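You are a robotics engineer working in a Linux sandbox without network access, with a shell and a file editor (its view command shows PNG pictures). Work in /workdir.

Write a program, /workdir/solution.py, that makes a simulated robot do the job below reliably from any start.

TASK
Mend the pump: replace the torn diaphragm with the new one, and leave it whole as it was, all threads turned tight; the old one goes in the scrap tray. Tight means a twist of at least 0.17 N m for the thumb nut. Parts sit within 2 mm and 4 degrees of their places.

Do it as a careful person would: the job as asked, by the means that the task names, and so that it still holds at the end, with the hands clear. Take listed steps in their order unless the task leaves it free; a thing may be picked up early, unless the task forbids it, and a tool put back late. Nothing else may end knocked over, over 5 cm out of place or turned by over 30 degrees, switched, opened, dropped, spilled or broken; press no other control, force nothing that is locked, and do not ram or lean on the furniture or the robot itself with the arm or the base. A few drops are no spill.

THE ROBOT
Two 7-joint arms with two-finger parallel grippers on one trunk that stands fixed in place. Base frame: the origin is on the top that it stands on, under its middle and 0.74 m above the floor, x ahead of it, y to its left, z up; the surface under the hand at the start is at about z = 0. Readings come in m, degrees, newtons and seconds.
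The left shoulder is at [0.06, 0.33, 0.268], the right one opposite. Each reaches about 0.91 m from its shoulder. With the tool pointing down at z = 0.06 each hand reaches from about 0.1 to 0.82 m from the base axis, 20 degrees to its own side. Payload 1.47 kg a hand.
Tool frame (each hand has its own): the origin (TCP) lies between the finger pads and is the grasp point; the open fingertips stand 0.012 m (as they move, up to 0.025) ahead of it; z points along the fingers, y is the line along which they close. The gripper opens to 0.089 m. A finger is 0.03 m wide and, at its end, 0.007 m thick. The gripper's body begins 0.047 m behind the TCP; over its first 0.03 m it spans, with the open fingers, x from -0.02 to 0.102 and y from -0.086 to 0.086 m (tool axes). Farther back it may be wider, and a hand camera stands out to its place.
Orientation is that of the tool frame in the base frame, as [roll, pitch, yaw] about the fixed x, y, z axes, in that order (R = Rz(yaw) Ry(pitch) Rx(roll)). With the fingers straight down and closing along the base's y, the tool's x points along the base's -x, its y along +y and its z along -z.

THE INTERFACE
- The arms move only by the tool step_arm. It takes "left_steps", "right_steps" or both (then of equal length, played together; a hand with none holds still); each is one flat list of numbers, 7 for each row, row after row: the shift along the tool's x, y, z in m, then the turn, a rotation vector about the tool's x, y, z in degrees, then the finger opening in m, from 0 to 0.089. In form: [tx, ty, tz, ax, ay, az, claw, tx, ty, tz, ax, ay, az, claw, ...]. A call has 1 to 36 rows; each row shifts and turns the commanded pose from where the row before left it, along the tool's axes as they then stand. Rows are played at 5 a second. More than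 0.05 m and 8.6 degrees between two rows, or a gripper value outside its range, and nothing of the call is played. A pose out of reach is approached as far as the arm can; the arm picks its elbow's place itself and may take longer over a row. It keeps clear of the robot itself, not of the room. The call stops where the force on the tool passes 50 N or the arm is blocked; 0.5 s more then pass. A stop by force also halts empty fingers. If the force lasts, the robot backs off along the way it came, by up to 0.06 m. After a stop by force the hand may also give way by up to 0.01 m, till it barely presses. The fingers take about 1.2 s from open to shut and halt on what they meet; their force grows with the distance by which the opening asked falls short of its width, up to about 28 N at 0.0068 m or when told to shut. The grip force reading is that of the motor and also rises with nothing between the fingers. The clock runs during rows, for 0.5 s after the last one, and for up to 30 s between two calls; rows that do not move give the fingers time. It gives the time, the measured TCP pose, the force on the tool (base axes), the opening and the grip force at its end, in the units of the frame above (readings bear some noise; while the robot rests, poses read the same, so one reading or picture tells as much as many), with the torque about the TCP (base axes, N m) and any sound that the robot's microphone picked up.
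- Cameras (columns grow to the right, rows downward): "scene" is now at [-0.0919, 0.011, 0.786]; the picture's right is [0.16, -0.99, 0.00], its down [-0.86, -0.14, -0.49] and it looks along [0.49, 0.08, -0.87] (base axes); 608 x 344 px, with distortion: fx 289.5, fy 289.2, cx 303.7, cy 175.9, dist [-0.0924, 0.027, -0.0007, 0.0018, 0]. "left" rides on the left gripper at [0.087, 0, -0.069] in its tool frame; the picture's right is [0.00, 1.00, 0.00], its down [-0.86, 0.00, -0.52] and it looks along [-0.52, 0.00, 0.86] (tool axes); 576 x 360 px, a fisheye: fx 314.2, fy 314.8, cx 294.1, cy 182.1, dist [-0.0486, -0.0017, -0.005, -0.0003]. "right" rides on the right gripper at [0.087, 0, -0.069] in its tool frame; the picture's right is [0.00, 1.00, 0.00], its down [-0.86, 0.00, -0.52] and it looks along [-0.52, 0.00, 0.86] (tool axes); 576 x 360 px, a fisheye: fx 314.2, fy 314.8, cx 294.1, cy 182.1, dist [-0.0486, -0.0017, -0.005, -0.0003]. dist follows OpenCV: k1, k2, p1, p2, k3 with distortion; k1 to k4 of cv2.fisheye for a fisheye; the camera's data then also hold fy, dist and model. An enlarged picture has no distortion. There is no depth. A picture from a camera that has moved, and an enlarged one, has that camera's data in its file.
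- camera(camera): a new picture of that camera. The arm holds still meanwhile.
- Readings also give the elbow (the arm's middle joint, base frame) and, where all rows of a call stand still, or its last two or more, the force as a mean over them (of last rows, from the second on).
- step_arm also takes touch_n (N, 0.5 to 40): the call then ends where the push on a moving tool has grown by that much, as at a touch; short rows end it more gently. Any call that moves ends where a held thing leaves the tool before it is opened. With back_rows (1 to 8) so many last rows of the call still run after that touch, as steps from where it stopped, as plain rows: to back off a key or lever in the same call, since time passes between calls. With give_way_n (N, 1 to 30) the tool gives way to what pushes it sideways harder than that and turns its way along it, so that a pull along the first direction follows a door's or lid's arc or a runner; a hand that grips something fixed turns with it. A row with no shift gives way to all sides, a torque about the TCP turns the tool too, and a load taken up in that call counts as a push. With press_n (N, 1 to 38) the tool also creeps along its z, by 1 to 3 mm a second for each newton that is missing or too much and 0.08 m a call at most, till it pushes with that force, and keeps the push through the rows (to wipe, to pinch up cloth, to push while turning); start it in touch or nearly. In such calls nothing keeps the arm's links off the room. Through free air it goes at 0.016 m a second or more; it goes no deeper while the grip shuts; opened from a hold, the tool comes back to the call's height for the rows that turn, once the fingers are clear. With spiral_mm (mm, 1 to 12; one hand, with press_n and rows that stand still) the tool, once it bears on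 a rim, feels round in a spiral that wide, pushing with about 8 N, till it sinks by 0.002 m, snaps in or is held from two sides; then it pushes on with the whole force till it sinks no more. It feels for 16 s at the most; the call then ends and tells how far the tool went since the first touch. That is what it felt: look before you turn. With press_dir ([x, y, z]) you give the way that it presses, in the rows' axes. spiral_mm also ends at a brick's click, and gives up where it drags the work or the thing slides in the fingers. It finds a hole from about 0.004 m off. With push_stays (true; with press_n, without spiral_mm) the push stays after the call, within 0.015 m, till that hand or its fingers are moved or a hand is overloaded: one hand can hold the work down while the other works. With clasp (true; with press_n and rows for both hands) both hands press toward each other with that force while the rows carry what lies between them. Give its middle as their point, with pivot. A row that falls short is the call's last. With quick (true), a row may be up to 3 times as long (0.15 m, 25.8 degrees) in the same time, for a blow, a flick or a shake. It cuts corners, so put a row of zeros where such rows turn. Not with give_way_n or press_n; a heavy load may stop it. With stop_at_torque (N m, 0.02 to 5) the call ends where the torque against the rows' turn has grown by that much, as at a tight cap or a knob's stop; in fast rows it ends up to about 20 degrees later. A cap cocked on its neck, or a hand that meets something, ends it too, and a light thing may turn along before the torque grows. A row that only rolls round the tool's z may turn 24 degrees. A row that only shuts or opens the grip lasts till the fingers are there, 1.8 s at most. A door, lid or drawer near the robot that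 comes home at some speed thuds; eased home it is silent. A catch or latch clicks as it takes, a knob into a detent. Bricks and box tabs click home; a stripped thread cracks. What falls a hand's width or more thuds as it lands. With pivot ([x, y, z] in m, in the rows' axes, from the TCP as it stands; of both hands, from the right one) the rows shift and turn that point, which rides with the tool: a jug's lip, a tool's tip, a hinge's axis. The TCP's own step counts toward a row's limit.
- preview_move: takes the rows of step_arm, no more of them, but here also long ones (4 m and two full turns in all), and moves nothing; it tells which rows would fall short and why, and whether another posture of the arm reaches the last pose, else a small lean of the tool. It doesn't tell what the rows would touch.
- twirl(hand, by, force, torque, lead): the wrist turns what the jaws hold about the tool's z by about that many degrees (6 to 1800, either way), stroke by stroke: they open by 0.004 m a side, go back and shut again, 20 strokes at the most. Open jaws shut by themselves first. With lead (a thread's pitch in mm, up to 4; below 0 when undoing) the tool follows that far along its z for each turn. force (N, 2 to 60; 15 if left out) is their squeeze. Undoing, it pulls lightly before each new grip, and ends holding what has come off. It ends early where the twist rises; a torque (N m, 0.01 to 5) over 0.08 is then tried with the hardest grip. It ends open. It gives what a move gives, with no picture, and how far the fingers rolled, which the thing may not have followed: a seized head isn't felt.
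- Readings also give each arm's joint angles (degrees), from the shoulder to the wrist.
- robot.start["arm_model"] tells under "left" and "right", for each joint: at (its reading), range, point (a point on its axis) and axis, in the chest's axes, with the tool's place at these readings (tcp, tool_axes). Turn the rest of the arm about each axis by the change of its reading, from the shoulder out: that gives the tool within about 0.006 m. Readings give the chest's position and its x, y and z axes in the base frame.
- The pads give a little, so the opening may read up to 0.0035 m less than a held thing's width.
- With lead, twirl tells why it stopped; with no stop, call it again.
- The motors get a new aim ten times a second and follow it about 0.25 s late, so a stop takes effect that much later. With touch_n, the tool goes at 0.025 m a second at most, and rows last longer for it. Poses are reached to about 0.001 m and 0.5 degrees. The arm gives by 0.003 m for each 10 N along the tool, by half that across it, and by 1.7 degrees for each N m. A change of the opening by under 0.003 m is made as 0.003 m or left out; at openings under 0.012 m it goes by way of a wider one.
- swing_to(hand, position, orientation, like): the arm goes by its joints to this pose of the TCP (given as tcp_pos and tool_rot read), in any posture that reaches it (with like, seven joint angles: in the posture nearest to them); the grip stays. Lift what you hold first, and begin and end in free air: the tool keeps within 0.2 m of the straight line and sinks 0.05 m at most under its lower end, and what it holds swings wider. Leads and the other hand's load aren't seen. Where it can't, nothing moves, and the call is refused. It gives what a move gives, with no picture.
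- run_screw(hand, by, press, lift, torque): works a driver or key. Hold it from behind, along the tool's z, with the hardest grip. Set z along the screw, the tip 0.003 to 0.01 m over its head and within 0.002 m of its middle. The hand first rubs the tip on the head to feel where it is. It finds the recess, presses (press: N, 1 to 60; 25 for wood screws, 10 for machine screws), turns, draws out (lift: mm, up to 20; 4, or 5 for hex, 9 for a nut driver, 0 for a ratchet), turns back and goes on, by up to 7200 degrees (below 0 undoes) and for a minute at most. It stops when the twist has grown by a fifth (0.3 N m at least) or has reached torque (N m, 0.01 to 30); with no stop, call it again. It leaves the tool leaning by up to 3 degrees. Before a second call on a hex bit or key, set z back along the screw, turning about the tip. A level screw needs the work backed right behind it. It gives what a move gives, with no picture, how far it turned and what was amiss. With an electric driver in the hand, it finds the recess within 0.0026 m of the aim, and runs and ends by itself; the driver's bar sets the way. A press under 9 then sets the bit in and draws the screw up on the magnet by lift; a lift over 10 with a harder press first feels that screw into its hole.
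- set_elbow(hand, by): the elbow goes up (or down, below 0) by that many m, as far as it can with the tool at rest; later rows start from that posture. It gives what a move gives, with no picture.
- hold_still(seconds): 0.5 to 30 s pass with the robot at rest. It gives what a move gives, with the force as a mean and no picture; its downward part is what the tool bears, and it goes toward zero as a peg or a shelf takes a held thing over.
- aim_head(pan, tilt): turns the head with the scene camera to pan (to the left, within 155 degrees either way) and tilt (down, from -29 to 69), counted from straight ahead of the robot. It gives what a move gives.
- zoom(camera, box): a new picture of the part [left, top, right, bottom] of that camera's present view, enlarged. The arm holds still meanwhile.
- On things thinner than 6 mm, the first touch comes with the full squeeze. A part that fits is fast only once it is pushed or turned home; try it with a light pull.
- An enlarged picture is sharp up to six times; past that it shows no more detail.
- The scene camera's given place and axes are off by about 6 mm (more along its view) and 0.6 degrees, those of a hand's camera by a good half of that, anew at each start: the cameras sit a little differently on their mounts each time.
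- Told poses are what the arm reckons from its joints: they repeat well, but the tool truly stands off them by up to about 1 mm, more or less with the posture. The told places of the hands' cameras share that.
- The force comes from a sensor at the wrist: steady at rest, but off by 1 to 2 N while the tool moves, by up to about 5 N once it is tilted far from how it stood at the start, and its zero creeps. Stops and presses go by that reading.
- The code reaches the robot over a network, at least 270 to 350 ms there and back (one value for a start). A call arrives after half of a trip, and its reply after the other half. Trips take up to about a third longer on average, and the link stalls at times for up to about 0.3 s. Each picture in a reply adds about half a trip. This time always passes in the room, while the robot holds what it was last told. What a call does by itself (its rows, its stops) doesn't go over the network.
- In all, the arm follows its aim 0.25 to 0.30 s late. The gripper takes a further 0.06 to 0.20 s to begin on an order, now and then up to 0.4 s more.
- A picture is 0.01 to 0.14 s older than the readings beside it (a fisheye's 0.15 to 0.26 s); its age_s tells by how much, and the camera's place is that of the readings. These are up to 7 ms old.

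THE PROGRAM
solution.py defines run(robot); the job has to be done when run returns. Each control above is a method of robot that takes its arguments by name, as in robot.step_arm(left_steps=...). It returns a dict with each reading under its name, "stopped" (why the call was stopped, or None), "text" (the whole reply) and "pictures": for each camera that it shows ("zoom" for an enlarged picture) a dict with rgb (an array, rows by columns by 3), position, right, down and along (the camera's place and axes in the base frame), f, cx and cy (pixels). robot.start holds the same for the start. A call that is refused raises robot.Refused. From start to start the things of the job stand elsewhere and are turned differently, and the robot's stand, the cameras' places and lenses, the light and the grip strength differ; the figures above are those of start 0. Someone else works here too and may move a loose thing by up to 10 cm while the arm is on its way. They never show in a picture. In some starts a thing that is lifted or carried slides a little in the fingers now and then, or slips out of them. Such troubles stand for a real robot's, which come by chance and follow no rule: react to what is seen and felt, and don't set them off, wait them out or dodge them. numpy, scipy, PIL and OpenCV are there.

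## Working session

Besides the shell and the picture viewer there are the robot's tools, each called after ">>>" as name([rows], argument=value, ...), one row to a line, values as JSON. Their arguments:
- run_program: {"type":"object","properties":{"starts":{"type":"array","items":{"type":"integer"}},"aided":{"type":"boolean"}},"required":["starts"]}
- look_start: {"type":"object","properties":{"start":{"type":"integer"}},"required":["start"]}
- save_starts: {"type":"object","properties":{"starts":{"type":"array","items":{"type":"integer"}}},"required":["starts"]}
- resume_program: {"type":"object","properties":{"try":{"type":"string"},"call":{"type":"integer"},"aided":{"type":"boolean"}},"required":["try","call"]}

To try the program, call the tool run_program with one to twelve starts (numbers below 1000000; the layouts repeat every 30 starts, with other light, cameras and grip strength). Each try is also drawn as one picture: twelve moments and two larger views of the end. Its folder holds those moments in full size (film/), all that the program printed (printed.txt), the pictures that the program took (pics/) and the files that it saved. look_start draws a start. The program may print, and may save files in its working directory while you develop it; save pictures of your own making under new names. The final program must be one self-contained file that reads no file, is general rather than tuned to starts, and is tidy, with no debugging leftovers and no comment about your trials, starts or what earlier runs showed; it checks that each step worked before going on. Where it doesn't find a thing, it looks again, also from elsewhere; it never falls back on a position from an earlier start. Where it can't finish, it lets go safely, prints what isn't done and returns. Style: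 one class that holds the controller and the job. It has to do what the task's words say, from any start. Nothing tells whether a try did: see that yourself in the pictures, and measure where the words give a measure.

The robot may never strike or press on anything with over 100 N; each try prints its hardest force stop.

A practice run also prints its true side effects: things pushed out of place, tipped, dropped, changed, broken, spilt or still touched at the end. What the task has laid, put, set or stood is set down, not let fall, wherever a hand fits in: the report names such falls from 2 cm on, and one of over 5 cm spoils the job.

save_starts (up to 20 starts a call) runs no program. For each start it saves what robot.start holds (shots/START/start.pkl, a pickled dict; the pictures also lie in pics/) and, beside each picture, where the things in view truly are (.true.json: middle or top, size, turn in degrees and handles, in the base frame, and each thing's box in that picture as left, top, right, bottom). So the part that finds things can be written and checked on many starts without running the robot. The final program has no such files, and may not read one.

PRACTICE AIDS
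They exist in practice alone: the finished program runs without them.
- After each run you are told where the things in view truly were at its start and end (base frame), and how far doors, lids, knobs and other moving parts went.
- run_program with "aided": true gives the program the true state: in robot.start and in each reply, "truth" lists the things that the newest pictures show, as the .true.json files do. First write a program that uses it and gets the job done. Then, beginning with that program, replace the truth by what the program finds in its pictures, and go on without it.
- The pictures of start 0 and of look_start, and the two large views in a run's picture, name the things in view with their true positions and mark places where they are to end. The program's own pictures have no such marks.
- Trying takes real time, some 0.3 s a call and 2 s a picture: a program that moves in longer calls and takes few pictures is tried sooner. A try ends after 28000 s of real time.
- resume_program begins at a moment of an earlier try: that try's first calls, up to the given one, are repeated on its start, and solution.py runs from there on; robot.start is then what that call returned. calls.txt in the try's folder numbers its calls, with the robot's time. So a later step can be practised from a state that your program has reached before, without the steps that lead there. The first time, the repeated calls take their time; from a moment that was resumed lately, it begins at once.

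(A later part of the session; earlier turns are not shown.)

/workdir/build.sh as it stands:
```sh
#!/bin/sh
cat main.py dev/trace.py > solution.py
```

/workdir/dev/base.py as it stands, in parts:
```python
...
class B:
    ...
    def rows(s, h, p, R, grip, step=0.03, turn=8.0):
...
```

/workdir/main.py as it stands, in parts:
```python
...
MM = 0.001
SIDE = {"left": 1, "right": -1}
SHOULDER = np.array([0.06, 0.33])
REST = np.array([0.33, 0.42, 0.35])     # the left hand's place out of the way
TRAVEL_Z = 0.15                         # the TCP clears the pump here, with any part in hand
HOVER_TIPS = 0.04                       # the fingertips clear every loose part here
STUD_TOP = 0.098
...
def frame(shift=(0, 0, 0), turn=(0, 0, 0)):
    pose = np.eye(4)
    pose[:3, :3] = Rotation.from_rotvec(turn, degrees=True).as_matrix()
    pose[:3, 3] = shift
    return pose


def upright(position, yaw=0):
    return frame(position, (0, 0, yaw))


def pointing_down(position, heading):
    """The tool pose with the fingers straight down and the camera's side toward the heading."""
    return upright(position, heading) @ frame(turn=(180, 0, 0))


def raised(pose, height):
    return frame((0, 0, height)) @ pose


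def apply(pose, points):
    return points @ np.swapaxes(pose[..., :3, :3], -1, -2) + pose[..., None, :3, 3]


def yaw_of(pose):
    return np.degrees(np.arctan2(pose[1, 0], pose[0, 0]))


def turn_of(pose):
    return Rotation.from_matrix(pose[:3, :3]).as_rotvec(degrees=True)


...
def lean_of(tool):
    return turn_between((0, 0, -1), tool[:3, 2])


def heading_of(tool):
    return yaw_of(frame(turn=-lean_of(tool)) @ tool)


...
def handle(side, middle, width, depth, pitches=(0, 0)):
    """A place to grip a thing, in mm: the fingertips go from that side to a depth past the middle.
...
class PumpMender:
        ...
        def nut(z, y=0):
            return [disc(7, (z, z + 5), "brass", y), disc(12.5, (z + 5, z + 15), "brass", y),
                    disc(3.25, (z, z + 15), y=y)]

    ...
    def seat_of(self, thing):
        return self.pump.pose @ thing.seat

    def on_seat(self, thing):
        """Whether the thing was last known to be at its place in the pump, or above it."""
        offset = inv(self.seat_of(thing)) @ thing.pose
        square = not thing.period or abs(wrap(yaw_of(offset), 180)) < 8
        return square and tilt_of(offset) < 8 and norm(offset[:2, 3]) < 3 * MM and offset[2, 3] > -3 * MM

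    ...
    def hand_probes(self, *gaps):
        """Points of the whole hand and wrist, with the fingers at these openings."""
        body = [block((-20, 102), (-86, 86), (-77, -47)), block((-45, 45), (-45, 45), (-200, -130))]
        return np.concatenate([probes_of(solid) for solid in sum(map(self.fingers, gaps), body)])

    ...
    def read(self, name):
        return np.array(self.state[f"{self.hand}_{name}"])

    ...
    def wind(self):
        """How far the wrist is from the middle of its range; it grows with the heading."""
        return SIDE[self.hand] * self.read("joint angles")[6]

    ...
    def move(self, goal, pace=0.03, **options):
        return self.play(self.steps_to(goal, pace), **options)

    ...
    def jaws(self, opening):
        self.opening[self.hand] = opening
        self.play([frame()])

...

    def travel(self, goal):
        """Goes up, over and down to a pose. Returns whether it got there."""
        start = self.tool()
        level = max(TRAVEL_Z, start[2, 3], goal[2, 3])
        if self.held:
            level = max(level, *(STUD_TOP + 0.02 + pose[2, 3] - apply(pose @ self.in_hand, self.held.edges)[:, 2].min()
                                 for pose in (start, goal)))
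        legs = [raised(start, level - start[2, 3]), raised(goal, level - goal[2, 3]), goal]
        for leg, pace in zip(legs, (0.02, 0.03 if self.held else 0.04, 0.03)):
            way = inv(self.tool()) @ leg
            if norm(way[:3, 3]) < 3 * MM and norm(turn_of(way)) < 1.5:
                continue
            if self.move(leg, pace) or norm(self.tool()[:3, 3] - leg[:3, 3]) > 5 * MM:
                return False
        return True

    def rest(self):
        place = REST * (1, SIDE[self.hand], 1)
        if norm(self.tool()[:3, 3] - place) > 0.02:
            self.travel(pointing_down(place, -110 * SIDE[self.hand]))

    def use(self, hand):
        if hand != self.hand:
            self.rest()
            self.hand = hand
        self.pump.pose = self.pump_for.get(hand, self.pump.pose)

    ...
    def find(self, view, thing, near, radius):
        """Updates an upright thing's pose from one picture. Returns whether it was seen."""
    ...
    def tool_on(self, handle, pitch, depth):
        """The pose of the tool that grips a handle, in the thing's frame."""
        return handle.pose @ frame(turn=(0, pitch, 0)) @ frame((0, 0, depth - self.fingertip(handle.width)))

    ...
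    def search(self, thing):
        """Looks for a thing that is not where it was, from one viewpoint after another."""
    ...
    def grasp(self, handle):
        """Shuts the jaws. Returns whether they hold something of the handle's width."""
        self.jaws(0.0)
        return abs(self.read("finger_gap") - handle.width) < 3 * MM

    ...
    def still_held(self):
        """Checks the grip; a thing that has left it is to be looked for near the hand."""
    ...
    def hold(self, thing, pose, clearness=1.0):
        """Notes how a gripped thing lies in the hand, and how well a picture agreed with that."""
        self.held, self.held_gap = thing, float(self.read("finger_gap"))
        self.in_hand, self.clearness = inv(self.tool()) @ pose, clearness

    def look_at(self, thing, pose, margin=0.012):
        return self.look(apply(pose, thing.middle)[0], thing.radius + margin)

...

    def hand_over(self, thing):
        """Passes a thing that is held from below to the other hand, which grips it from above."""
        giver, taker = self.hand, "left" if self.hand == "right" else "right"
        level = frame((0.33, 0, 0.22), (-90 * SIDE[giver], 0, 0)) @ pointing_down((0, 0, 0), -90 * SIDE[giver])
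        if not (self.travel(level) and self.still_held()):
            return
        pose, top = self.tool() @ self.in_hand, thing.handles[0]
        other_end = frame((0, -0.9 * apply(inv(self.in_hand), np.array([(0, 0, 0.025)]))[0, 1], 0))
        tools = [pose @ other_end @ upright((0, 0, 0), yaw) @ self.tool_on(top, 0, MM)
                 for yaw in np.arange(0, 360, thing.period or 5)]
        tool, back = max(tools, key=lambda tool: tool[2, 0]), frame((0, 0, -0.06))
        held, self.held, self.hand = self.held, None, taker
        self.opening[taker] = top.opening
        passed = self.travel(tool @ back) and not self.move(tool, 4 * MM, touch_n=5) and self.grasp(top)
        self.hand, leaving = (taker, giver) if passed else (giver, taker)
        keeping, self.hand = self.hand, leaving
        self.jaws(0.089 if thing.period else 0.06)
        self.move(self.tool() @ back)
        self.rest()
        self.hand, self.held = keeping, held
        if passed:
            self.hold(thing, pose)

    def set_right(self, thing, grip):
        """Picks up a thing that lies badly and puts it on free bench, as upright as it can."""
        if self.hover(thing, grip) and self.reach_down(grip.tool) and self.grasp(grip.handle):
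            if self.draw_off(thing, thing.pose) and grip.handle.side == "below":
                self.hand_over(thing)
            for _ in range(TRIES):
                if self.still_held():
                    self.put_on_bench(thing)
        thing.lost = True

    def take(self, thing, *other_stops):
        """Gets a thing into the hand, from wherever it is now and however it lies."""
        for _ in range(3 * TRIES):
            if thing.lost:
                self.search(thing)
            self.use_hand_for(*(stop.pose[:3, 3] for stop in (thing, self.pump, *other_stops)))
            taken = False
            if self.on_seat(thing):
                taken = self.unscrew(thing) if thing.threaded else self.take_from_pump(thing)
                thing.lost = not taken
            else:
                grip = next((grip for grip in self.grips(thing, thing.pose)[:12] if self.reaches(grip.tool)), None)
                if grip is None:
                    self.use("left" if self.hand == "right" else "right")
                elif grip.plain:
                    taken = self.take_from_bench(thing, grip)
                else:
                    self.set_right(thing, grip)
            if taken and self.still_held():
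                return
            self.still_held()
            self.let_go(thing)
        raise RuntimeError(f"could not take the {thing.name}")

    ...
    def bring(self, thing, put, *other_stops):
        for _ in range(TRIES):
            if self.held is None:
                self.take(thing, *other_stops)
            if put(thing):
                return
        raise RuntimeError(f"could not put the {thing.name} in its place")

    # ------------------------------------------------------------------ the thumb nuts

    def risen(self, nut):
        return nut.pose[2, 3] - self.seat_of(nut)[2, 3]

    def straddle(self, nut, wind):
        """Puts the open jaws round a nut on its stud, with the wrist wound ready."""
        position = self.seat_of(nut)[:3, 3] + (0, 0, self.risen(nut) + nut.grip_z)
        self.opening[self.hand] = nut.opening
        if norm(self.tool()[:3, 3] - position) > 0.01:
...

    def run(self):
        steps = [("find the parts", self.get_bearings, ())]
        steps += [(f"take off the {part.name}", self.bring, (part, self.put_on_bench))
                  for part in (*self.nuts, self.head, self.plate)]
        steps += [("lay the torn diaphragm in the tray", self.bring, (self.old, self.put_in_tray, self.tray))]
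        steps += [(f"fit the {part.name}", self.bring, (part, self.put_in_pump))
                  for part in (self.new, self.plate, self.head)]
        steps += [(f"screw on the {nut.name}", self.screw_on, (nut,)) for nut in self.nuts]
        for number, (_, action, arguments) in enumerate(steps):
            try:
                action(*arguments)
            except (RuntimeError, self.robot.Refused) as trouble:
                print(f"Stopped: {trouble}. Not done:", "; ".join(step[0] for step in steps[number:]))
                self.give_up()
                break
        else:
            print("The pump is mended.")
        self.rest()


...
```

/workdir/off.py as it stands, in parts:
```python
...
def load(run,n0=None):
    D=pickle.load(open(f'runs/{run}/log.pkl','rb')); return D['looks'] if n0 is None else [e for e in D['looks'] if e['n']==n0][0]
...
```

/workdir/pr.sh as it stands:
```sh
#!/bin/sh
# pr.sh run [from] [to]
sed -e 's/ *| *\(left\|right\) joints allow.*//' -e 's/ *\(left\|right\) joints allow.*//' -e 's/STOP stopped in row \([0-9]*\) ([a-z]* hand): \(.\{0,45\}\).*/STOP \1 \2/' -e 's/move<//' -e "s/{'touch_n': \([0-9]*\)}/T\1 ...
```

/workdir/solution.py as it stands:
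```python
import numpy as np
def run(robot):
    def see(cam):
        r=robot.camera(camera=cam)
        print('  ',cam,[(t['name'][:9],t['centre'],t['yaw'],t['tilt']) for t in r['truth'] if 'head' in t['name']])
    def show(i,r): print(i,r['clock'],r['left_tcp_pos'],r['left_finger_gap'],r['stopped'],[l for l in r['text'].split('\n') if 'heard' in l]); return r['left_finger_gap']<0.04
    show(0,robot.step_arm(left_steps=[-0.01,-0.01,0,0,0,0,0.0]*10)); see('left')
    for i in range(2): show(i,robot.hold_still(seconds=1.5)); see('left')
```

```bash
cd /workdir && python - <<'EOF'
s=open('main.py').read()
a=s.index('    def hand_over(self, thing):'); b=s.index('    def set_right(self')
s=s[:a]+'''    def withdraw(self, opening):
        """Opens a level hand and takes it back from the other one."""
        self.jaws(opening)
        self.move(self.tool() @ frame((0, 0, -0.06)))
        self.rest()

    def hand_over(self, thing):
        """Passes a thing that is held from below to the other hand, which grips it from above."""
        giver, taker, top = self.hand, OTHER[self.hand], thing.handles[0]
        level = frame(MEETING, (-90 * SIDE[giver], 0, 0)) @ pointing_down((0, 0, 0), -90 * SIDE[giver])
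        if not (self.travel(level) and self.still_held()):
            return
        pose, given_at = self.tool() @ self.in_hand, apply(inv(self.in_hand), np.array([(0, 0, 0.025)]))[0]
        tools = [pose @ upright((0, -0.9 * given_at[1] * bool(thing.period), 0), yaw) @ self.tool_on(top, 0, MM)
                 for yaw in np.arange(0, 360, thing.period or 5)]
        tool = max(tools, key=lambda tool: tool[2, 0])
        self.held, self.hand, self.opening[taker] = None, taker, top.opening
        if self.travel(tool @ frame((0, 0, -0.06))) and not self.move(tool, 4 * MM, touch_n=5) and self.grasp(top):
            self.hand = giver
            self.withdraw(self.held_gap + 0.016)
            self.hand = taker
        else:
            self.withdraw(top.opening)
            self.hand = giver
        self.hold(thing, pose)

'''+s[b:]
s=s.replace('''SIDE = {"left": 1, "right": -1}
''','''SIDE = {"left": 1, "right": -1}
OTHER = {"left": "right", "right": "left"}
''')
s=s.replace('''TRAVEL_Z = 0.15 ''','''MEETING = np.array([0.33, 0, 0.22])     # where one hand passes a part to the other
TRAVEL_Z = 0.15 ''')
s=s.replace('''self.use("left" if self.hand == "right" else "right")''','self.use(OTHER[self.hand])')
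s=s.replace('''    # ------------------------------------------------------------------ the thumb nuts
''','''    def check_valve(self, valve):
        """Looks whether a valve still stands in the fitted plate, and puts it back if not."""
        valve.pose = seat = self.seat_of(valve)
        valve.lost = not self.find(self.look_at(valve, seat, 0.02), valve, seat[:3, 3], 3 * MM)
        if valve.lost:
            self.search(valve)
        if not self.on_seat(valve):
            self.bring(valve, self.put_in_pump)

    # ------------------------------------------------------------------ the thumb nuts
''')
s=s.replace('''        steps += [(f"fit the {part.name}", self.bring, (part, self.put_in_pump))
                  for part in (self.new, self.plate, self.head)]
''','''        steps += [(f"fit the {part.name}", self.bring, (part, self.put_in_pump)) for part in (self.new, self.plate)]
        steps += [(f"check the {valve.name}", self.check_valve, (valve,)) for valve in self.valves]
        steps += [("fit the pump head", self.bring, (self.head, self.put_in_pump))]
''')
s=s.replace('''    def run(self):
        steps = [("find the parts", self.get_bearings, ())]''','''    def plan(self):
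        """The steps of the job, each as its name, a method and that method's arguments."""
        steps = [("find the parts", self.get_bearings, ())]''')
s=s.replace('''        steps += [(f"screw on the {nut.name}", self.screw_on, (nut,)) for nut in self.nuts]
''','''        return steps + [(f"screw on the {nut.name}", self.screw_on, (nut,)) for nut in self.nuts]

    def run(self):
        steps = self.plan()
''')
open('main.py','w').write(s)
EOF
cat > dev/trace.py <<'EOF'


def _trace():
    import pickle, sys, time, base64, zlib
    np.set_printoptions(precision=4, suppress=True, linewidth=250)
    C = PumpMender
    import builtins
    OUT = open('trace.txt', 'w', buffering=1)
    def print(*a): builtins.print(*a, file=OUT)
    def both(*a): builtins.print(*a); print('###', *a)
    globals()['print'] = both
    LOG = []; CHECK = {}
    RES = pickle.loads(zlib.decompress(base64.b64decode(RESUME))) if RESUME else None
    N = [RES['n'] if RES else 0]; STEP = [0]; M = []
    chaos = Record(rng=None, left=None, seen=set())
    def short(T): return '(%.1f %.1f %.1f y%.1f t%.1f)' % (*(T[:3, 3] * 1e3), yaw_of(T), np.degrees(np.arccos(np.clip(T[2, 2], -1, 1))))
    def stack():
        f = sys._getframe(2); names = []
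        while f:
            if f.f_code.co_name not in ('play', 'call', 'f', 'g', 'run', 'stack', 'chain', '<module>', '_real_run', 'look_at', 'move'): names.append(f.f_code.co_name)
            if f.f_code.co_name == 'run': break
            f = f.f_back
        return names
    def chain(): return '<'.join(stack()[:3])
    class Spy:
        def __init__(s, robot): s._r = robot; s.start = dict(robot.start); s.Refused = robot.Refused; s.truth = None; s.pic = None
        def __getattr__(s, name):
            def f(**k):
                m = M[0]
                if name == 'step_arm' and m.held is not None and CHAOS and STEP[0] not in chaos.seen and stack()[0] in ('travel', 'lift') and stack()[1] in ('carry_over', 'draw_off'):
                    key = m.hand + '_steps'; rows = np.array(k[key]).reshape(-1, 7)
                    if chaos.left is None:
                        chaos.left = chaos.rng.uniform(*CHAOS.get('way', (0.03, 0.2))) if chaos.rng.random() < CHAOS.get(STEP[0], CHAOS.get('p', 0)) else 9
                    way = np.cumsum(norm(rows[:, :3], axis=1))
                    if way[-1] > chaos.left:
                        chaos.seen.add(STEP[0]); i = int(np.argmax(way > chaos.left)); rows = rows[:i + 1]
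                        rows[i, :6] *= 1 - (way[i] - chaos.left) / norm(rows[i, :3])
                        N[0] += 3; s._r.step_arm(**{key: rows.ravel().tolist()})
                        s._r.step_arm(**{key: [0] * 6 + [min(m.held_gap + 0.012, 0.089)]})
                        r = dict(s._r.step_arm(**{key: [0] * 7})); r['stopped'] = 'CHAOS'
                        both('CHAOS drop of', m.held.name, 'in step', STEP[0], 'at call', N[0])
                        return r
                    chaos.left -= way[-1]
                N[0] += 1
                r = getattr(s._r, name)(**k)
                if name == 'zoom': s.truth = r.get('truth'); s.pic = r['pictures']['zoom']['rgb']
                if name == 'preview_move' and 'short' in r['text']: print('   preview:', r['text'][:200].replace('\n', ' '))
                return r
            return f
    FIELDS = ('hand', 'opening', 'mount', 'scene_shift', 'bench_colour', 'pump_for', 'clutter', 'in_hand', 'held_gap', 'clearness')
    def checkpoint(self):
        CHECK[N[0]] = zlib.compress(pickle.dumps(dict(n=N[0], step=STEP[0], fields={k: getattr(self, k) for k in FIELDS}, held=self.held and self.held.name, seen=chaos.seen,
            things={t.name: (t.pose, t.lost) for t in self.things + [self.whole_pump]}, state={k: v for k, v in self.state.items() if k not in ('pictures', 'arm_model', 'truth')},
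            lens={c: {k: (np.zeros_like(v) if k == 'rgb' else v) for k, v in p.items()} for c, p in self.robot.start['pictures'].items()})))
        print('    checkpoint', N[0], 'step', STEP[0])
    init = C.__init__
    def __init__(self, robot):
        spy = Spy(robot); M.append(self)
        chaos.rng = np.random.default_rng([int(abs(x) * 1e4) for x in robot.start['left_tcp_pos']] + [CHAOS.get('seed', 0)])
        if RES: spy.start.update(RES['state']); spy.start['pictures'] = RES['lens']
        init(self, spy)
        if RES:
            for k, v in RES['fields'].items(): setattr(self, k, v)
            for t in self.things + [self.whole_pump]:
                t.pose, t.lost = RES['things'][t.name]
                if t.name == RES['held']: self.held = t
            chaos.seen = RES['seen']
    C.__init__ = __init__
    plan = C.plan
    def f(self):
        def step(k, action):
            def g(*a):
                if RES and k < RES['step'] or k > LAST: return
                STEP[0] = k; chaos.left = None; print('=== step', k); checkpoint(self)
                if HOOK: HOOK(self, k, short)
                action(*a)
            return g
        return [(name, step(k, action), a) for k, (name, action, a) in enumerate(plan(self))]
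    C.plan = f
    for name in ('search', 'set_right', 'hand_over'):
        def make(real):
            def g(self, *a): checkpoint(self); return real(self, *a)
            return g
        setattr(C, name, make(getattr(C, name)))
    call = C.call
    def f(self, control, **k):
        st = call(self, control, **k); r = self.state; h = self.hand
        if control != 'hold_still':
            more = [l for l in r['text'].split('\n') if not l.startswith(('left_', 'right_', 'chest', 'head', 'clock', 'stopped'))]
            T = self.tool()
            print('%3d %6.1f %s %s (%.1f %.1f %.1f y%.1f t%.1f) F%s Tz%.2f g%.1f/%.0f w%.0f %s %s %s' % (N[0], r['clock'], h[0], chain(), *T[:3, 3] * 1e3, heading_of(T), norm(lean_of(T)), r[h + '_wrist_force'], r[h + '_wrist_torque'][2], r[h + '_finger_gap'] * 1e3, r[h + '_grasp_force'], self.wind(), {a: b for a, b in k.items() if 'steps' not in a} or '', ('STOP ' + st[:150]) if st else '', ' | '.join(l for l in more if 'joints allow' not in l)[:300]))
        return st
    C.call = f
    look = C.look
    def g(self, *a, **k):
        v = look(self, *a, **k); v.n = N[0]
        tr = [t for t in self.robot.truth or [] if 'centre' in t and any(w in t['name'] for w in ('thumb', 'diaph', 'valve', 'pump head', 'scrap'))]
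        LOG.append(dict(n=N[0], who=chain(), args=a, png=cv2.imencode('.png', self.robot.pic)[1], truth=tr, colour=dict(self.bench_colour), hand=self.hand,
                        view={x: getattr(v, x) for x in ('camera', 'pose', 'tool', 'gap', 'f', 'centre')},
                        poses={t.name: t.pose for t in self.things + [self.whole_pump]}, held=self.held and self.held.name, in_hand=self.in_hand))
        print('%3d look %s' % (N[0], chain()), ' '.join('%s(%d %d %d y%d t%d)' % (t['name'][:9].replace(' ', '_'), *np.rint(np.array(t['centre']) * 1e3), t['yaw'], t['tilt']) for t in tr if norm(np.array(t['centre'][:2]) - a[0][:2]) < a[1] + 0.01))
        return v
    C.look = g
    def wrap_(name, show):
        real = getattr(C, name)
        def f(self, *a, **k):
            t0 = time.process_time(); r = real(self, *a, **k); print('      %s %s [%.1fs]' % (name, show(self, r, *a), time.process_time() - t0)); return r
        setattr(C, name, f)
    wrap_('home_in', lambda s, r, v, t, p, *_: '%s %s -> %s a=%.2f' % (t.name, short(p), short(r[0]), r[1]))
    wrap_('find', lambda s, r, v, t, *_: '%s %s %s' % (t.name, r, short(t.pose) if r else ''))
    wrap_('recognise', lambda s, r, v, t, near, *_: '%s views %d near %s %s %s' % (t.name, len(v), (near * 1e3).round(), r, (short(t.pose), (apply(t.pose, t.middle)[0] * 1e3).round()) if r else ''))
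    wrap_('grips', lambda s, r, t, *_: '%s %d ' % (t.name, len(r)) + ' '.join('%s%s %s c=%.2f' % (g.handle.side, '*' * int(g.plain), short(g.tool), g.cost) for g in r[:2]))
    wrap_('hold', lambda s, r, *_: 'in_hand ' + short(s.in_hand) + ' c=%.2f' % s.clearness)
    wrap_('check_hold', lambda s, r, *_: '%s in_hand %s a=%.2f' % (r, short(s.in_hand), s.clearness))
    wrap_('survey', lambda s, r: 'pump ' + short(s.whole_pump.pose) + ' mount %s' % (s.mount[s.hand][:3, 3] * 1e3))
    wrap_('free_place', lambda s, r, *_: short(r))
    wrap_('lower_onto', lambda s, r, *_: '%.1f mm' % (r * 1e3))
    real_run = C.run
    def f(self):
        try: real_run(self)
        except Exception:
            import traceback; both(traceback.format_exc())
        finally: pickle.dump(dict(looks=LOG, clutter=self.clutter, checks=CHECK), open('log.pkl', 'wb'))
    C.run = f


_trace()
EOF
cat > build.py <<'EOF'
"""build.py [resume=RUN:N] [chaos=DICT] [last=K] [hook=FILE]"""
import sys,pickle,base64
o=dict(a.split('=',1) for a in sys.argv[1:])
res=''
if 'resume' in o:
    run,n=o['resume'].split(':'); res=base64.b64encode(pickle.load(open(f'runs/{run}/log.pkl','rb'))['checks'][int(n)]).decode()
open('solution.py','w').write(open('main.py').read()+f"\n\nRESUME={res!r}\nCHAOS={o.get('chaos','{}')}\nLAST={o.get('last',99)}\nHOOK=None\n"+(open(o['hook']).read() if 'hook' in o else '')+open('dev/trace.py').read())
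EOF
rm build.sh; python build.py chaos="{'p':0.45,'way':(0.03,0.16)}" && python -c "import solution" && rm -f trace.txt
```

```text
(no output)
```

```bash
cd /workdir && cat > dev/hook1.py <<'EOF'
def HOOK(m, k, short):
    m.still_held = lambda: True
    m.grasp = lambda h: (m.jaws(h.width), True)[1]
    for hand in SIDE:
        m.hand = hand; m.rest()
    for giver, thing in (('left', m.head), ('right', m.nuts[0])):
        m.hand = giver
        h = thing.handles[1]
        m.opening[giver] = h.width
        m.travel(pointing_down((0.25, 0.1 * SIDE[giver], 0.15), -90 * SIDE[giver]))
        m.held, m.held_gap, m.in_hand = thing, h.width, inv(m.tool_on(h, 0, h.depth))
        m.hand_over(thing)
        m.travel(pointing_down((0.25, 0.1 * SIDE[m.hand], 0.15), -90 * SIDE[m.hand]))
        m.held = None; m.rest()
    raise RuntimeError('end')
EOF
python build.py hook=dev/hook1.py
```

```text
(no output)
```

>>> run_program(starts=[0])

```text
start 0: the program ran to its end; ended at 92 s after 36 calls; force stops 0; side effects: none; picture: runs/023_start0/film.png
truly, at the start (base frame, m): new diaphragm middle [0.229, 0.135, 0.007], turned -72.0 degrees; valve plate middle [0.248, 0.02, 0.06], turned -90.0 degrees; pump head middle [0.248, 0.02, 0.079], turned -90.0 degrees; thumb nut middle [0.248, 0.049, 0.095], turned -90.0 degrees; thumb nut middle [0.248, -0.009, 0.095], turned -90.0 degrees; scrap tray top [0.241, -0.103, 0.004], turned -109.0 degrees; pump leaflet middle [0.531, 0.113, 0.133], turned -97.0 degrees; scrap tray middle [0.241, -0.103, 0.011], turned -109.0 degrees; knurled nut middle [0.268, 0.322, 0.014], turned -90.0 degrees; knurled nut middle [0.208, 0.322, 0.014], turned -90.0 degrees; small fan middle [0.368, 0.395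, 0.008], turned -90.0 degrees; heat sink middle [0.238, 0.393, 0.019], turned -90.0 degrees
truly, at the end (base frame, m): new diaphragm middle [0.229, 0.135, 0.007], turned -72.0 degrees; valve plate middle [0.248, 0.02, 0.06], turned -90.0 degrees; pump head middle [0.248, 0.02, 0.079], turned -90.0 degrees; thumb nut middle [0.248, 0.049, 0.095], turned -90.0 degrees; thumb nut middle [0.248, -0.009, 0.095], turned -90.0 degrees; scrap tray top [0.241, -0.103, 0.004], turned -109.0 degrees; small fan middle [0.368, 0.395, 0.008], turned -90.0 degrees; heat sink middle [0.238, 0.393, 0.019], turned -90.0 degrees; knurled nut middle [0.268, 0.322, 0.014], turned -90.0 degrees; processor middle [0.418, 0.519, 0.021], turned -90.0 degrees; knurled nut middle [0.208, 0.322, 0.014], turned -90.0 degrees; graphics card middle [0.412, 0.623, 0.04], turned -90.0 degrees; mainboard test stand middle [0.258, 0.59, 0.021], turned -90.0 degrees; mainboard leaflet middle [0.572, 0.59, 0.133], turned -90.0 degrees; pump leaflet middle [0.531, 0.113, 0.133], turned -97.0 degrees
Stopped: end. Not done: find the parts; take off the first thumb nut; take off the second thumb nut; take off the pump head; take off the valve plate; lay the torn diaphragm in the tray; fit the new diaphragm; fit the valve plate; check the first valve; check the second valve; fit the pump head; screw on the first thumb nut; screw on the second thumb nut
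Traceback (most recent call last):
  File "solution.py", line 1347, in run
    action(*arguments)
    ~~~~~~^^^^^^^^^^^^
  File "solution.py", line 1454, in g
    if HOOK: HOOK(self, k, short)
             ~~~~^^^^^^^^^^^^^^^^
  File "solution.py", line 1379, in HOOK
    raise RuntimeError('end')
RuntimeError: end

During handling of the above exception, another exception occurred:

Traceback (most recent call last):
  File "solution.py", line 1499, in f
    try: real_run(self)
         ~~~~~~~~^^^^^^
  File "solution.py", line 1350, in run
    self.give_up()
    ~~~~~~~~~~~~^^
  File "solution.py", line 1323, in give_up
    self.put_on_bench(self.held)
    ~~~~~~~~~~~~~~~~~^^^^^^^^^^^
  File "solution.py", line 1127, in put_on_bench
    pose = self.free_place(thing)
  File "solution.py", line 1486, in f
    t0 = time.process_time(); r = real(self, *a, **k); print('      %s %s [%.1fs]' % (name, show(self, r, *a), time.process_time() - t0)); return r
                                  ~~~~^^^^^^^^^^^^^^^
  File "solution.py", line 793, in free_place
    relief, pump = self.relief(thing), self.pump.pose[:2, 3]
                                       ~~~~~~~~~~~~~~^^^^^^^
TypeError: 'NoneType' object is not subscriptable
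```

```bash
cd /workdir && W=220 ./pr.sh 023_start0 | head -60
```

```text
=== step 0
    checkpoint 0 step 0
  1    3.3 l travel<rest<HOOK (330.7 419.5 385.1 y-109.8 t0.1) F[0.4, -0.1, 0.0] Tz0.00 g88.8/0 w-104   
  2    5.3 l travel<rest<HOOK (329.4 421.0 349.5 y-110.4 t0.1) F[0.1, -0.2, 0.1] Tz0.00 g88.8/0 w-104   
  3    8.8 r travel<rest<HOOK (330.1 -419.7 370.3 y110.3 t0.2) F[-0.2, 0.3, 0.1] Tz0.00 g88.8/0 w104   
  4   10.6 r travel<rest<HOOK (329.5 -420.6 349.6 y109.8 t0.3) F[0.1, 0.2, -0.1] Tz0.01 g88.8/0 w104   
  5   13.4 l travel<HOOK (250.5 99.4 348.8 y-89.6 t0.1) F[0.1, -0.1, -0.2] Tz0.00 g54.0/0 w-47   
  6   15.6 l travel<HOOK (250.4 99.9 149.9 y-90.2 t0.2) F[0.2, -0.2, 0.1] Tz0.00 g54.0/0 w-48   
    checkpoint 6 step 0
  7   17.3 l travel<hand_over<HOOK (250.0 100.7 220.5 y-90.1 t0.1) F[0.3, -0.1, -0.2] Tz-0.01 g54.0/0 w-48   
  8   20.5 l travel<hand_over<HOOK (329.7 -0.7 220.0 y-90.3 t90.1) F[0.5, -0.7, 0.4] Tz-0.12 g54.0/0 w-160   
  9   24.2 r travel<hand_over<HOOK (330.0 -103.0 348.2 y90.2 t89.5) F[-1.0, -0.4, -0.7] Tz-0.16 g74.0/0 w116   
 10   25.7 r travel<hand_over<HOOK (329.4 -103.3 261.9 y90.1 t90.2) F[-0.3, -0.3, -1.1] Tz-0.07 g74.0/0 w133   
 11   29.5 r hand_over<HOOK (329.3 -44.1 261.8 y89.8 t89.6) F[-0.7, -0.7, -0.9] Tz-0.12 g74.0/0 w143 T5  
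 12   30.9 r jaws<<lambda><hand_over (329.2 -44.2 261.8 y89.8 t89.6) F[-0.8, -0.7, -0.8] Tz-0.15 g54.0/0 w143   
 13   32.4 l jaws<withdraw<hand_over (329.9 -0.1 219.5 y-90.0 t90.0) F[0.8, -0.5, 0.1] Tz-0.13 g70.0/0 w-160   
 14   33.8 l withdraw<hand_over<HOOK (329.8 60.2 220.0 y-89.9 t90.0) F[1.0, -0.4, 0.5] Tz-0.14 g70.0/0 w-155   
 15   36.0 l travel<rest<withdraw (329.8 59.7 350.1 y-90.0 t90.0) F[0.9, -0.4, 0.2] Tz-0.14 g70.0/0 w-127   
 16   40.5 l travel<rest<withdraw (330.5 419.3 349.7 y-110.1 t0.1) F[0.4, -0.2, -0.3] Tz0.00 g70.0/0 w-107   
      hold in_hand (-19.6 0.3 31.3 y-90.2 t179.7) c=1.00 [0.0s]
 17   43.7 r travel<HOOK (250.7 -99.9 262.0 y89.8 t0.1) F[0.0, 0.0, 0.0] Tz0.00 g54.0/0 w46   
 18   45.4 r travel<HOOK (249.8 -100.2 149.3 y90.3 t0.2) F[-0.1, -0.3, -0.3] Tz0.01 g54.0/0 w46   
 19   48.4 r travel<rest<HOOK (249.6 -99.2 350.6 y90.3 t0.3) F[0.0, -0.1, -0.3] Tz0.00 g54.0/0 w46   
 20   51.2 r travel<rest<HOOK (329.6 -420.5 351.4 y110.2 t0.3) F[-0.3, -0.2, 0.0] Tz0.00 g54.0/0 w102   
 21   54.0 r travel<HOOK (251.1 -98.1 350.8 y89.7 t0.1) F[-0.1, -0.2, -0.3] Tz0.01 g14.0/0 w46   
 22   56.2 r travel<HOOK (251.4 -101.2 149.4 y90.2 t0.1) F[-0.2, -0.2, 0.0] Tz0.01 g14.0/0 w46   
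    checkpoint 22 step 0
 23   57.9 r travel<hand_over<HOOK (251.0 -101.9 220.8 y90.1 t0.2) F[0.1, 0.2, -0.3] Tz0.01 g14.0/0 w46   
 24   61.1 r travel<hand_over<HOOK (330.2 0.5 219.7 y90.1 t90.0) F[-0.3, -0.7, -0.8] Tz-0.07 g14.0/0 w162   
 25   65.5 l travel<hand_over<HOOK (330.6 117.2 349.8 y-89.9 t89.6) F[0.9, -0.4, 0.2] Tz-0.14 g40.0/0 w-119   
 26   67.4 l travel<hand_over<HOOK (330.0 116.7 218.8 y-90.1 t90.2) F[0.5, -0.8, 0.6] Tz-0.09 g40.0/0 w-147   
 27   71.2 l hand_over<HOOK (330.2 56.9 220.2 y-89.7 t90.2) F[0.6, -0.5, 0.3] Tz-0.11 g40.0/0 w-154 T5  
 28   72.6 l jaws<<lambda><hand_over (330.2 56.8 220.1 y-89.7 t90.2) F[0.6, -0.6, 0.4] Tz-0.10 g24.0/0 w-154   
 29   74.1 r jaws<withdraw<hand_over (330.2 0.3 219.6 y90.1 t90.0) F[-0.7, -0.6, -0.6] Tz-0.13 g30.0/0 w162   
 30   75.3 r withdraw<hand_over<HOOK (329.2 -59.6 219.5 y90.0 t89.8) F[-0.9, -0.4, -0.6] Tz-0.14 g30.0/0 w153   
 31   77.5 r travel<rest<withdraw (330.3 -59.8 350.8 y90.1 t89.8) F[-0.5, -0.8, -0.7] Tz-0.09 g30.0/0 w124   
 32   81.3 r travel<rest<withdraw (328.9 -420.3 349.8 y109.7 t0.3) F[-0.2, -0.1, -0.1] Tz-0.01 g30.0/0 w105   
      hold in_hand (-0.6 0.1 34.4 y-89.8 t179.8) c=1.00 [0.0s]
 33   84.5 l travel<HOOK (249.7 99.8 219.9 y-89.8 t0.1) F[0.4, -0.2, -0.2] Tz0.00 g24.0/0 w-48   
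 34   86.0 l travel<HOOK (250.5 100.0 150.3 y-90.3 t0.3) F[0.2, -0.2, -0.2] Tz0.00 g24.0/0 w-48   
 35   88.8 l travel<rest<HOOK (250.5 101.2 350.0 y-90.2 t0.2) F[0.3, 0.2, -0.3] Tz0.00 g24.0/0 w-48   
 36   91.4 l travel<rest<HOOK (329.8 419.7 349.1 y-109.9 t0.6) F[0.3, -0.2, -0.2] Tz0.01 g24.0/0 w-104   
### Stopped: end. Not done: find the parts; take off the first thumb nut; take off the second thumb nut; take off the pump head; take off the valve plate; lay the torn diaphragm in the tray; fit the new diaphragm; fit th
### Traceback (most recent call last):
  File "solution.py", line 1347, in run
    action(*arguments)
    ~~~~~~^^^^^^^^^^^^
  File "solution.py", line 1454, in g
    if HOOK: HOOK(self, k, short)
             ~~~~^^^^^^^^^^^^^^^^
  File "solution.py", line 1379, in HOOK
    raise RuntimeError('end')
RuntimeError: end

During handling of the above exception, another exception occurred:

Traceback (most recent call last):
  File "solution.py", line 1499, in f
    try: real_run(self)
         ~~~~~~~~^^^^^^
```

View /workdir/runs/023_start0/film.png

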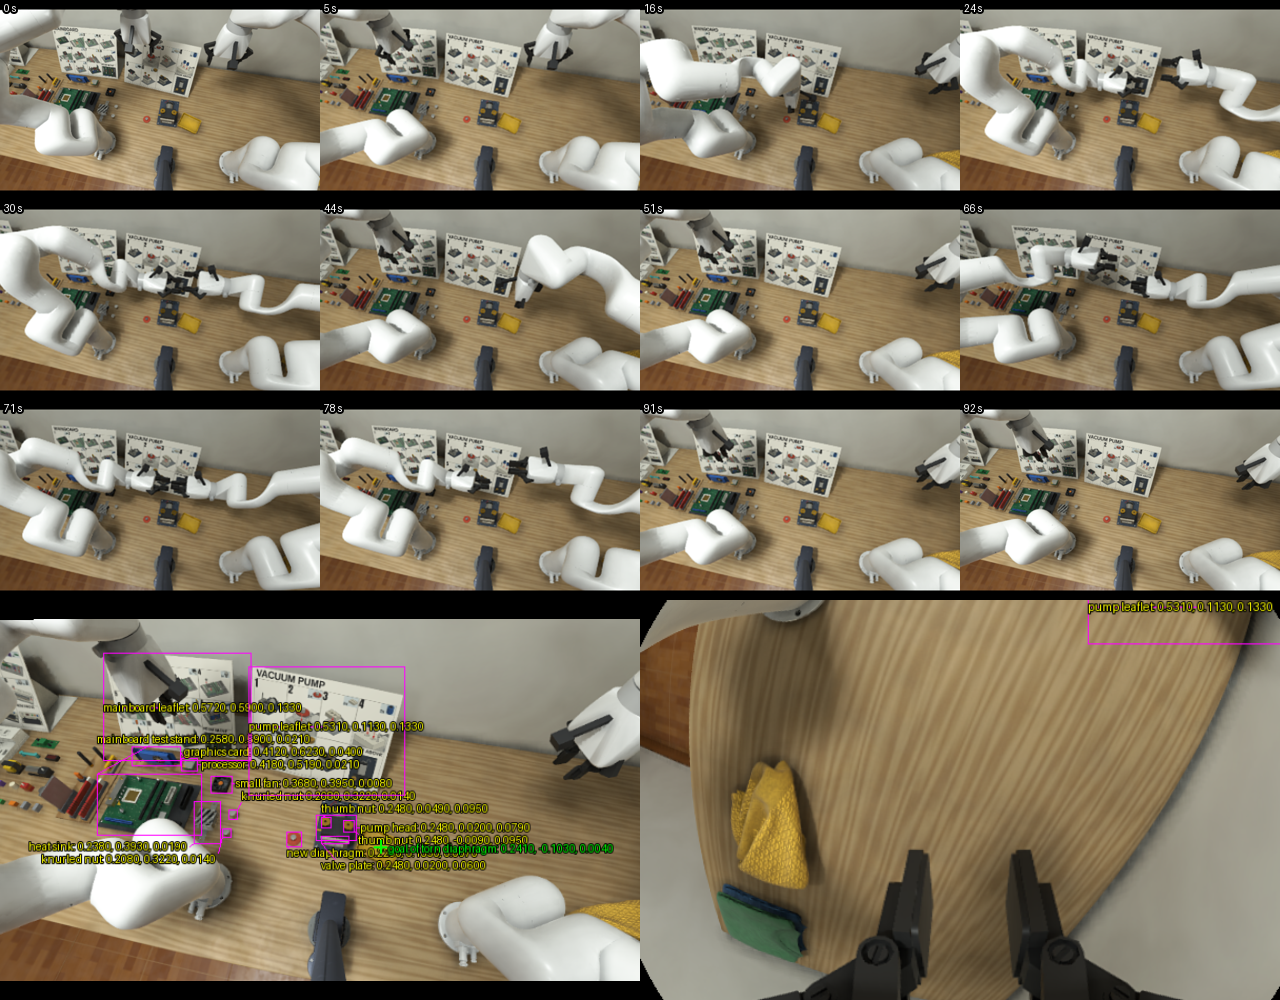

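```bash
cd /workdir && python - <<'EOF'
s=open('main.py').read()
a=s.index('    def travel(self, goal):'); b=s.index('    def rest(self):')
s=s[:a]+'''    def travel(self, goal):
        """Goes up, over and down to a pose. Returns whether it got there."""
        start, points = self.tool(), self.hand_probes(0.04)
        if self.held:
            points = np.r_[points, apply(self.in_hand, self.held.edges)]
        poses = [start, goal]
        if norm(lean_of(start)) > 20:
            poses.insert(1, pointing_down(start[:3, 3], heading_of(start)))
        level = max(TRAVEL_Z, start[2, 3], goal[2, 3], *(STUD_TOP + 0.02 - (points @ pose[2, :3]).min() for pose in poses))
        for leg in [raised(pose, level - pose[2, 3]) for pose in poses] + [goal]:
            way = inv(self.tool()) @ leg
            if norm(way[:3, 3]) < 3 * MM and norm(turn_of(way)) < 1.5:
                continue
            if self.move(leg) or norm(self.tool()[:3, 3] - leg[:3, 3]) > 5 * MM:
                return False
        return True

'''+s[b:]
s=s.replace("self.move(self.tool() @ frame((0, 0, -0.06)))","self.move(self.tool() @ frame((0, 0, -0.12)))")
open('main.py','w').write(s)
EOF
grep -n "pace" main_v3.py | sed -n 1,12p
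```

```text
8:from types import SimpleNamespace as Record
129:        shares = np.linspace(enter[hit], leave[hit], 14, axis=1)[:, 1:-1, None]
282:    def steps_to(self, goal, pace, turn_pace=8.0):
288:        count = int(max(norm(shift) / pace, (abs(turn) + norm(tilt)) / turn_pace)) + 1
291:                 for share in np.linspace(0, 1, count + 1)]
294:    def move(self, goal, pace=0.03, **options):
295:        return self.play(self.steps_to(goal, pace), **options)
297:    def lift(self, height, pace=0.02, **options):
298:        return self.move(raised(self.tool(), height), pace, **options)
300:    def roll(self, angle, advance=0.0, pace=23.5, **options):
301:        count = int(abs(angle) / pace) + 1
320:        for leg, pace in zip(legs, (0.02, 0.03 if self.held else 0.04, 0.03)):
```

```bash
cd /workdir && python build.py chaos="{'p':0.4,'way':(0.03,0.16)}"
```

```text
(no output)
```

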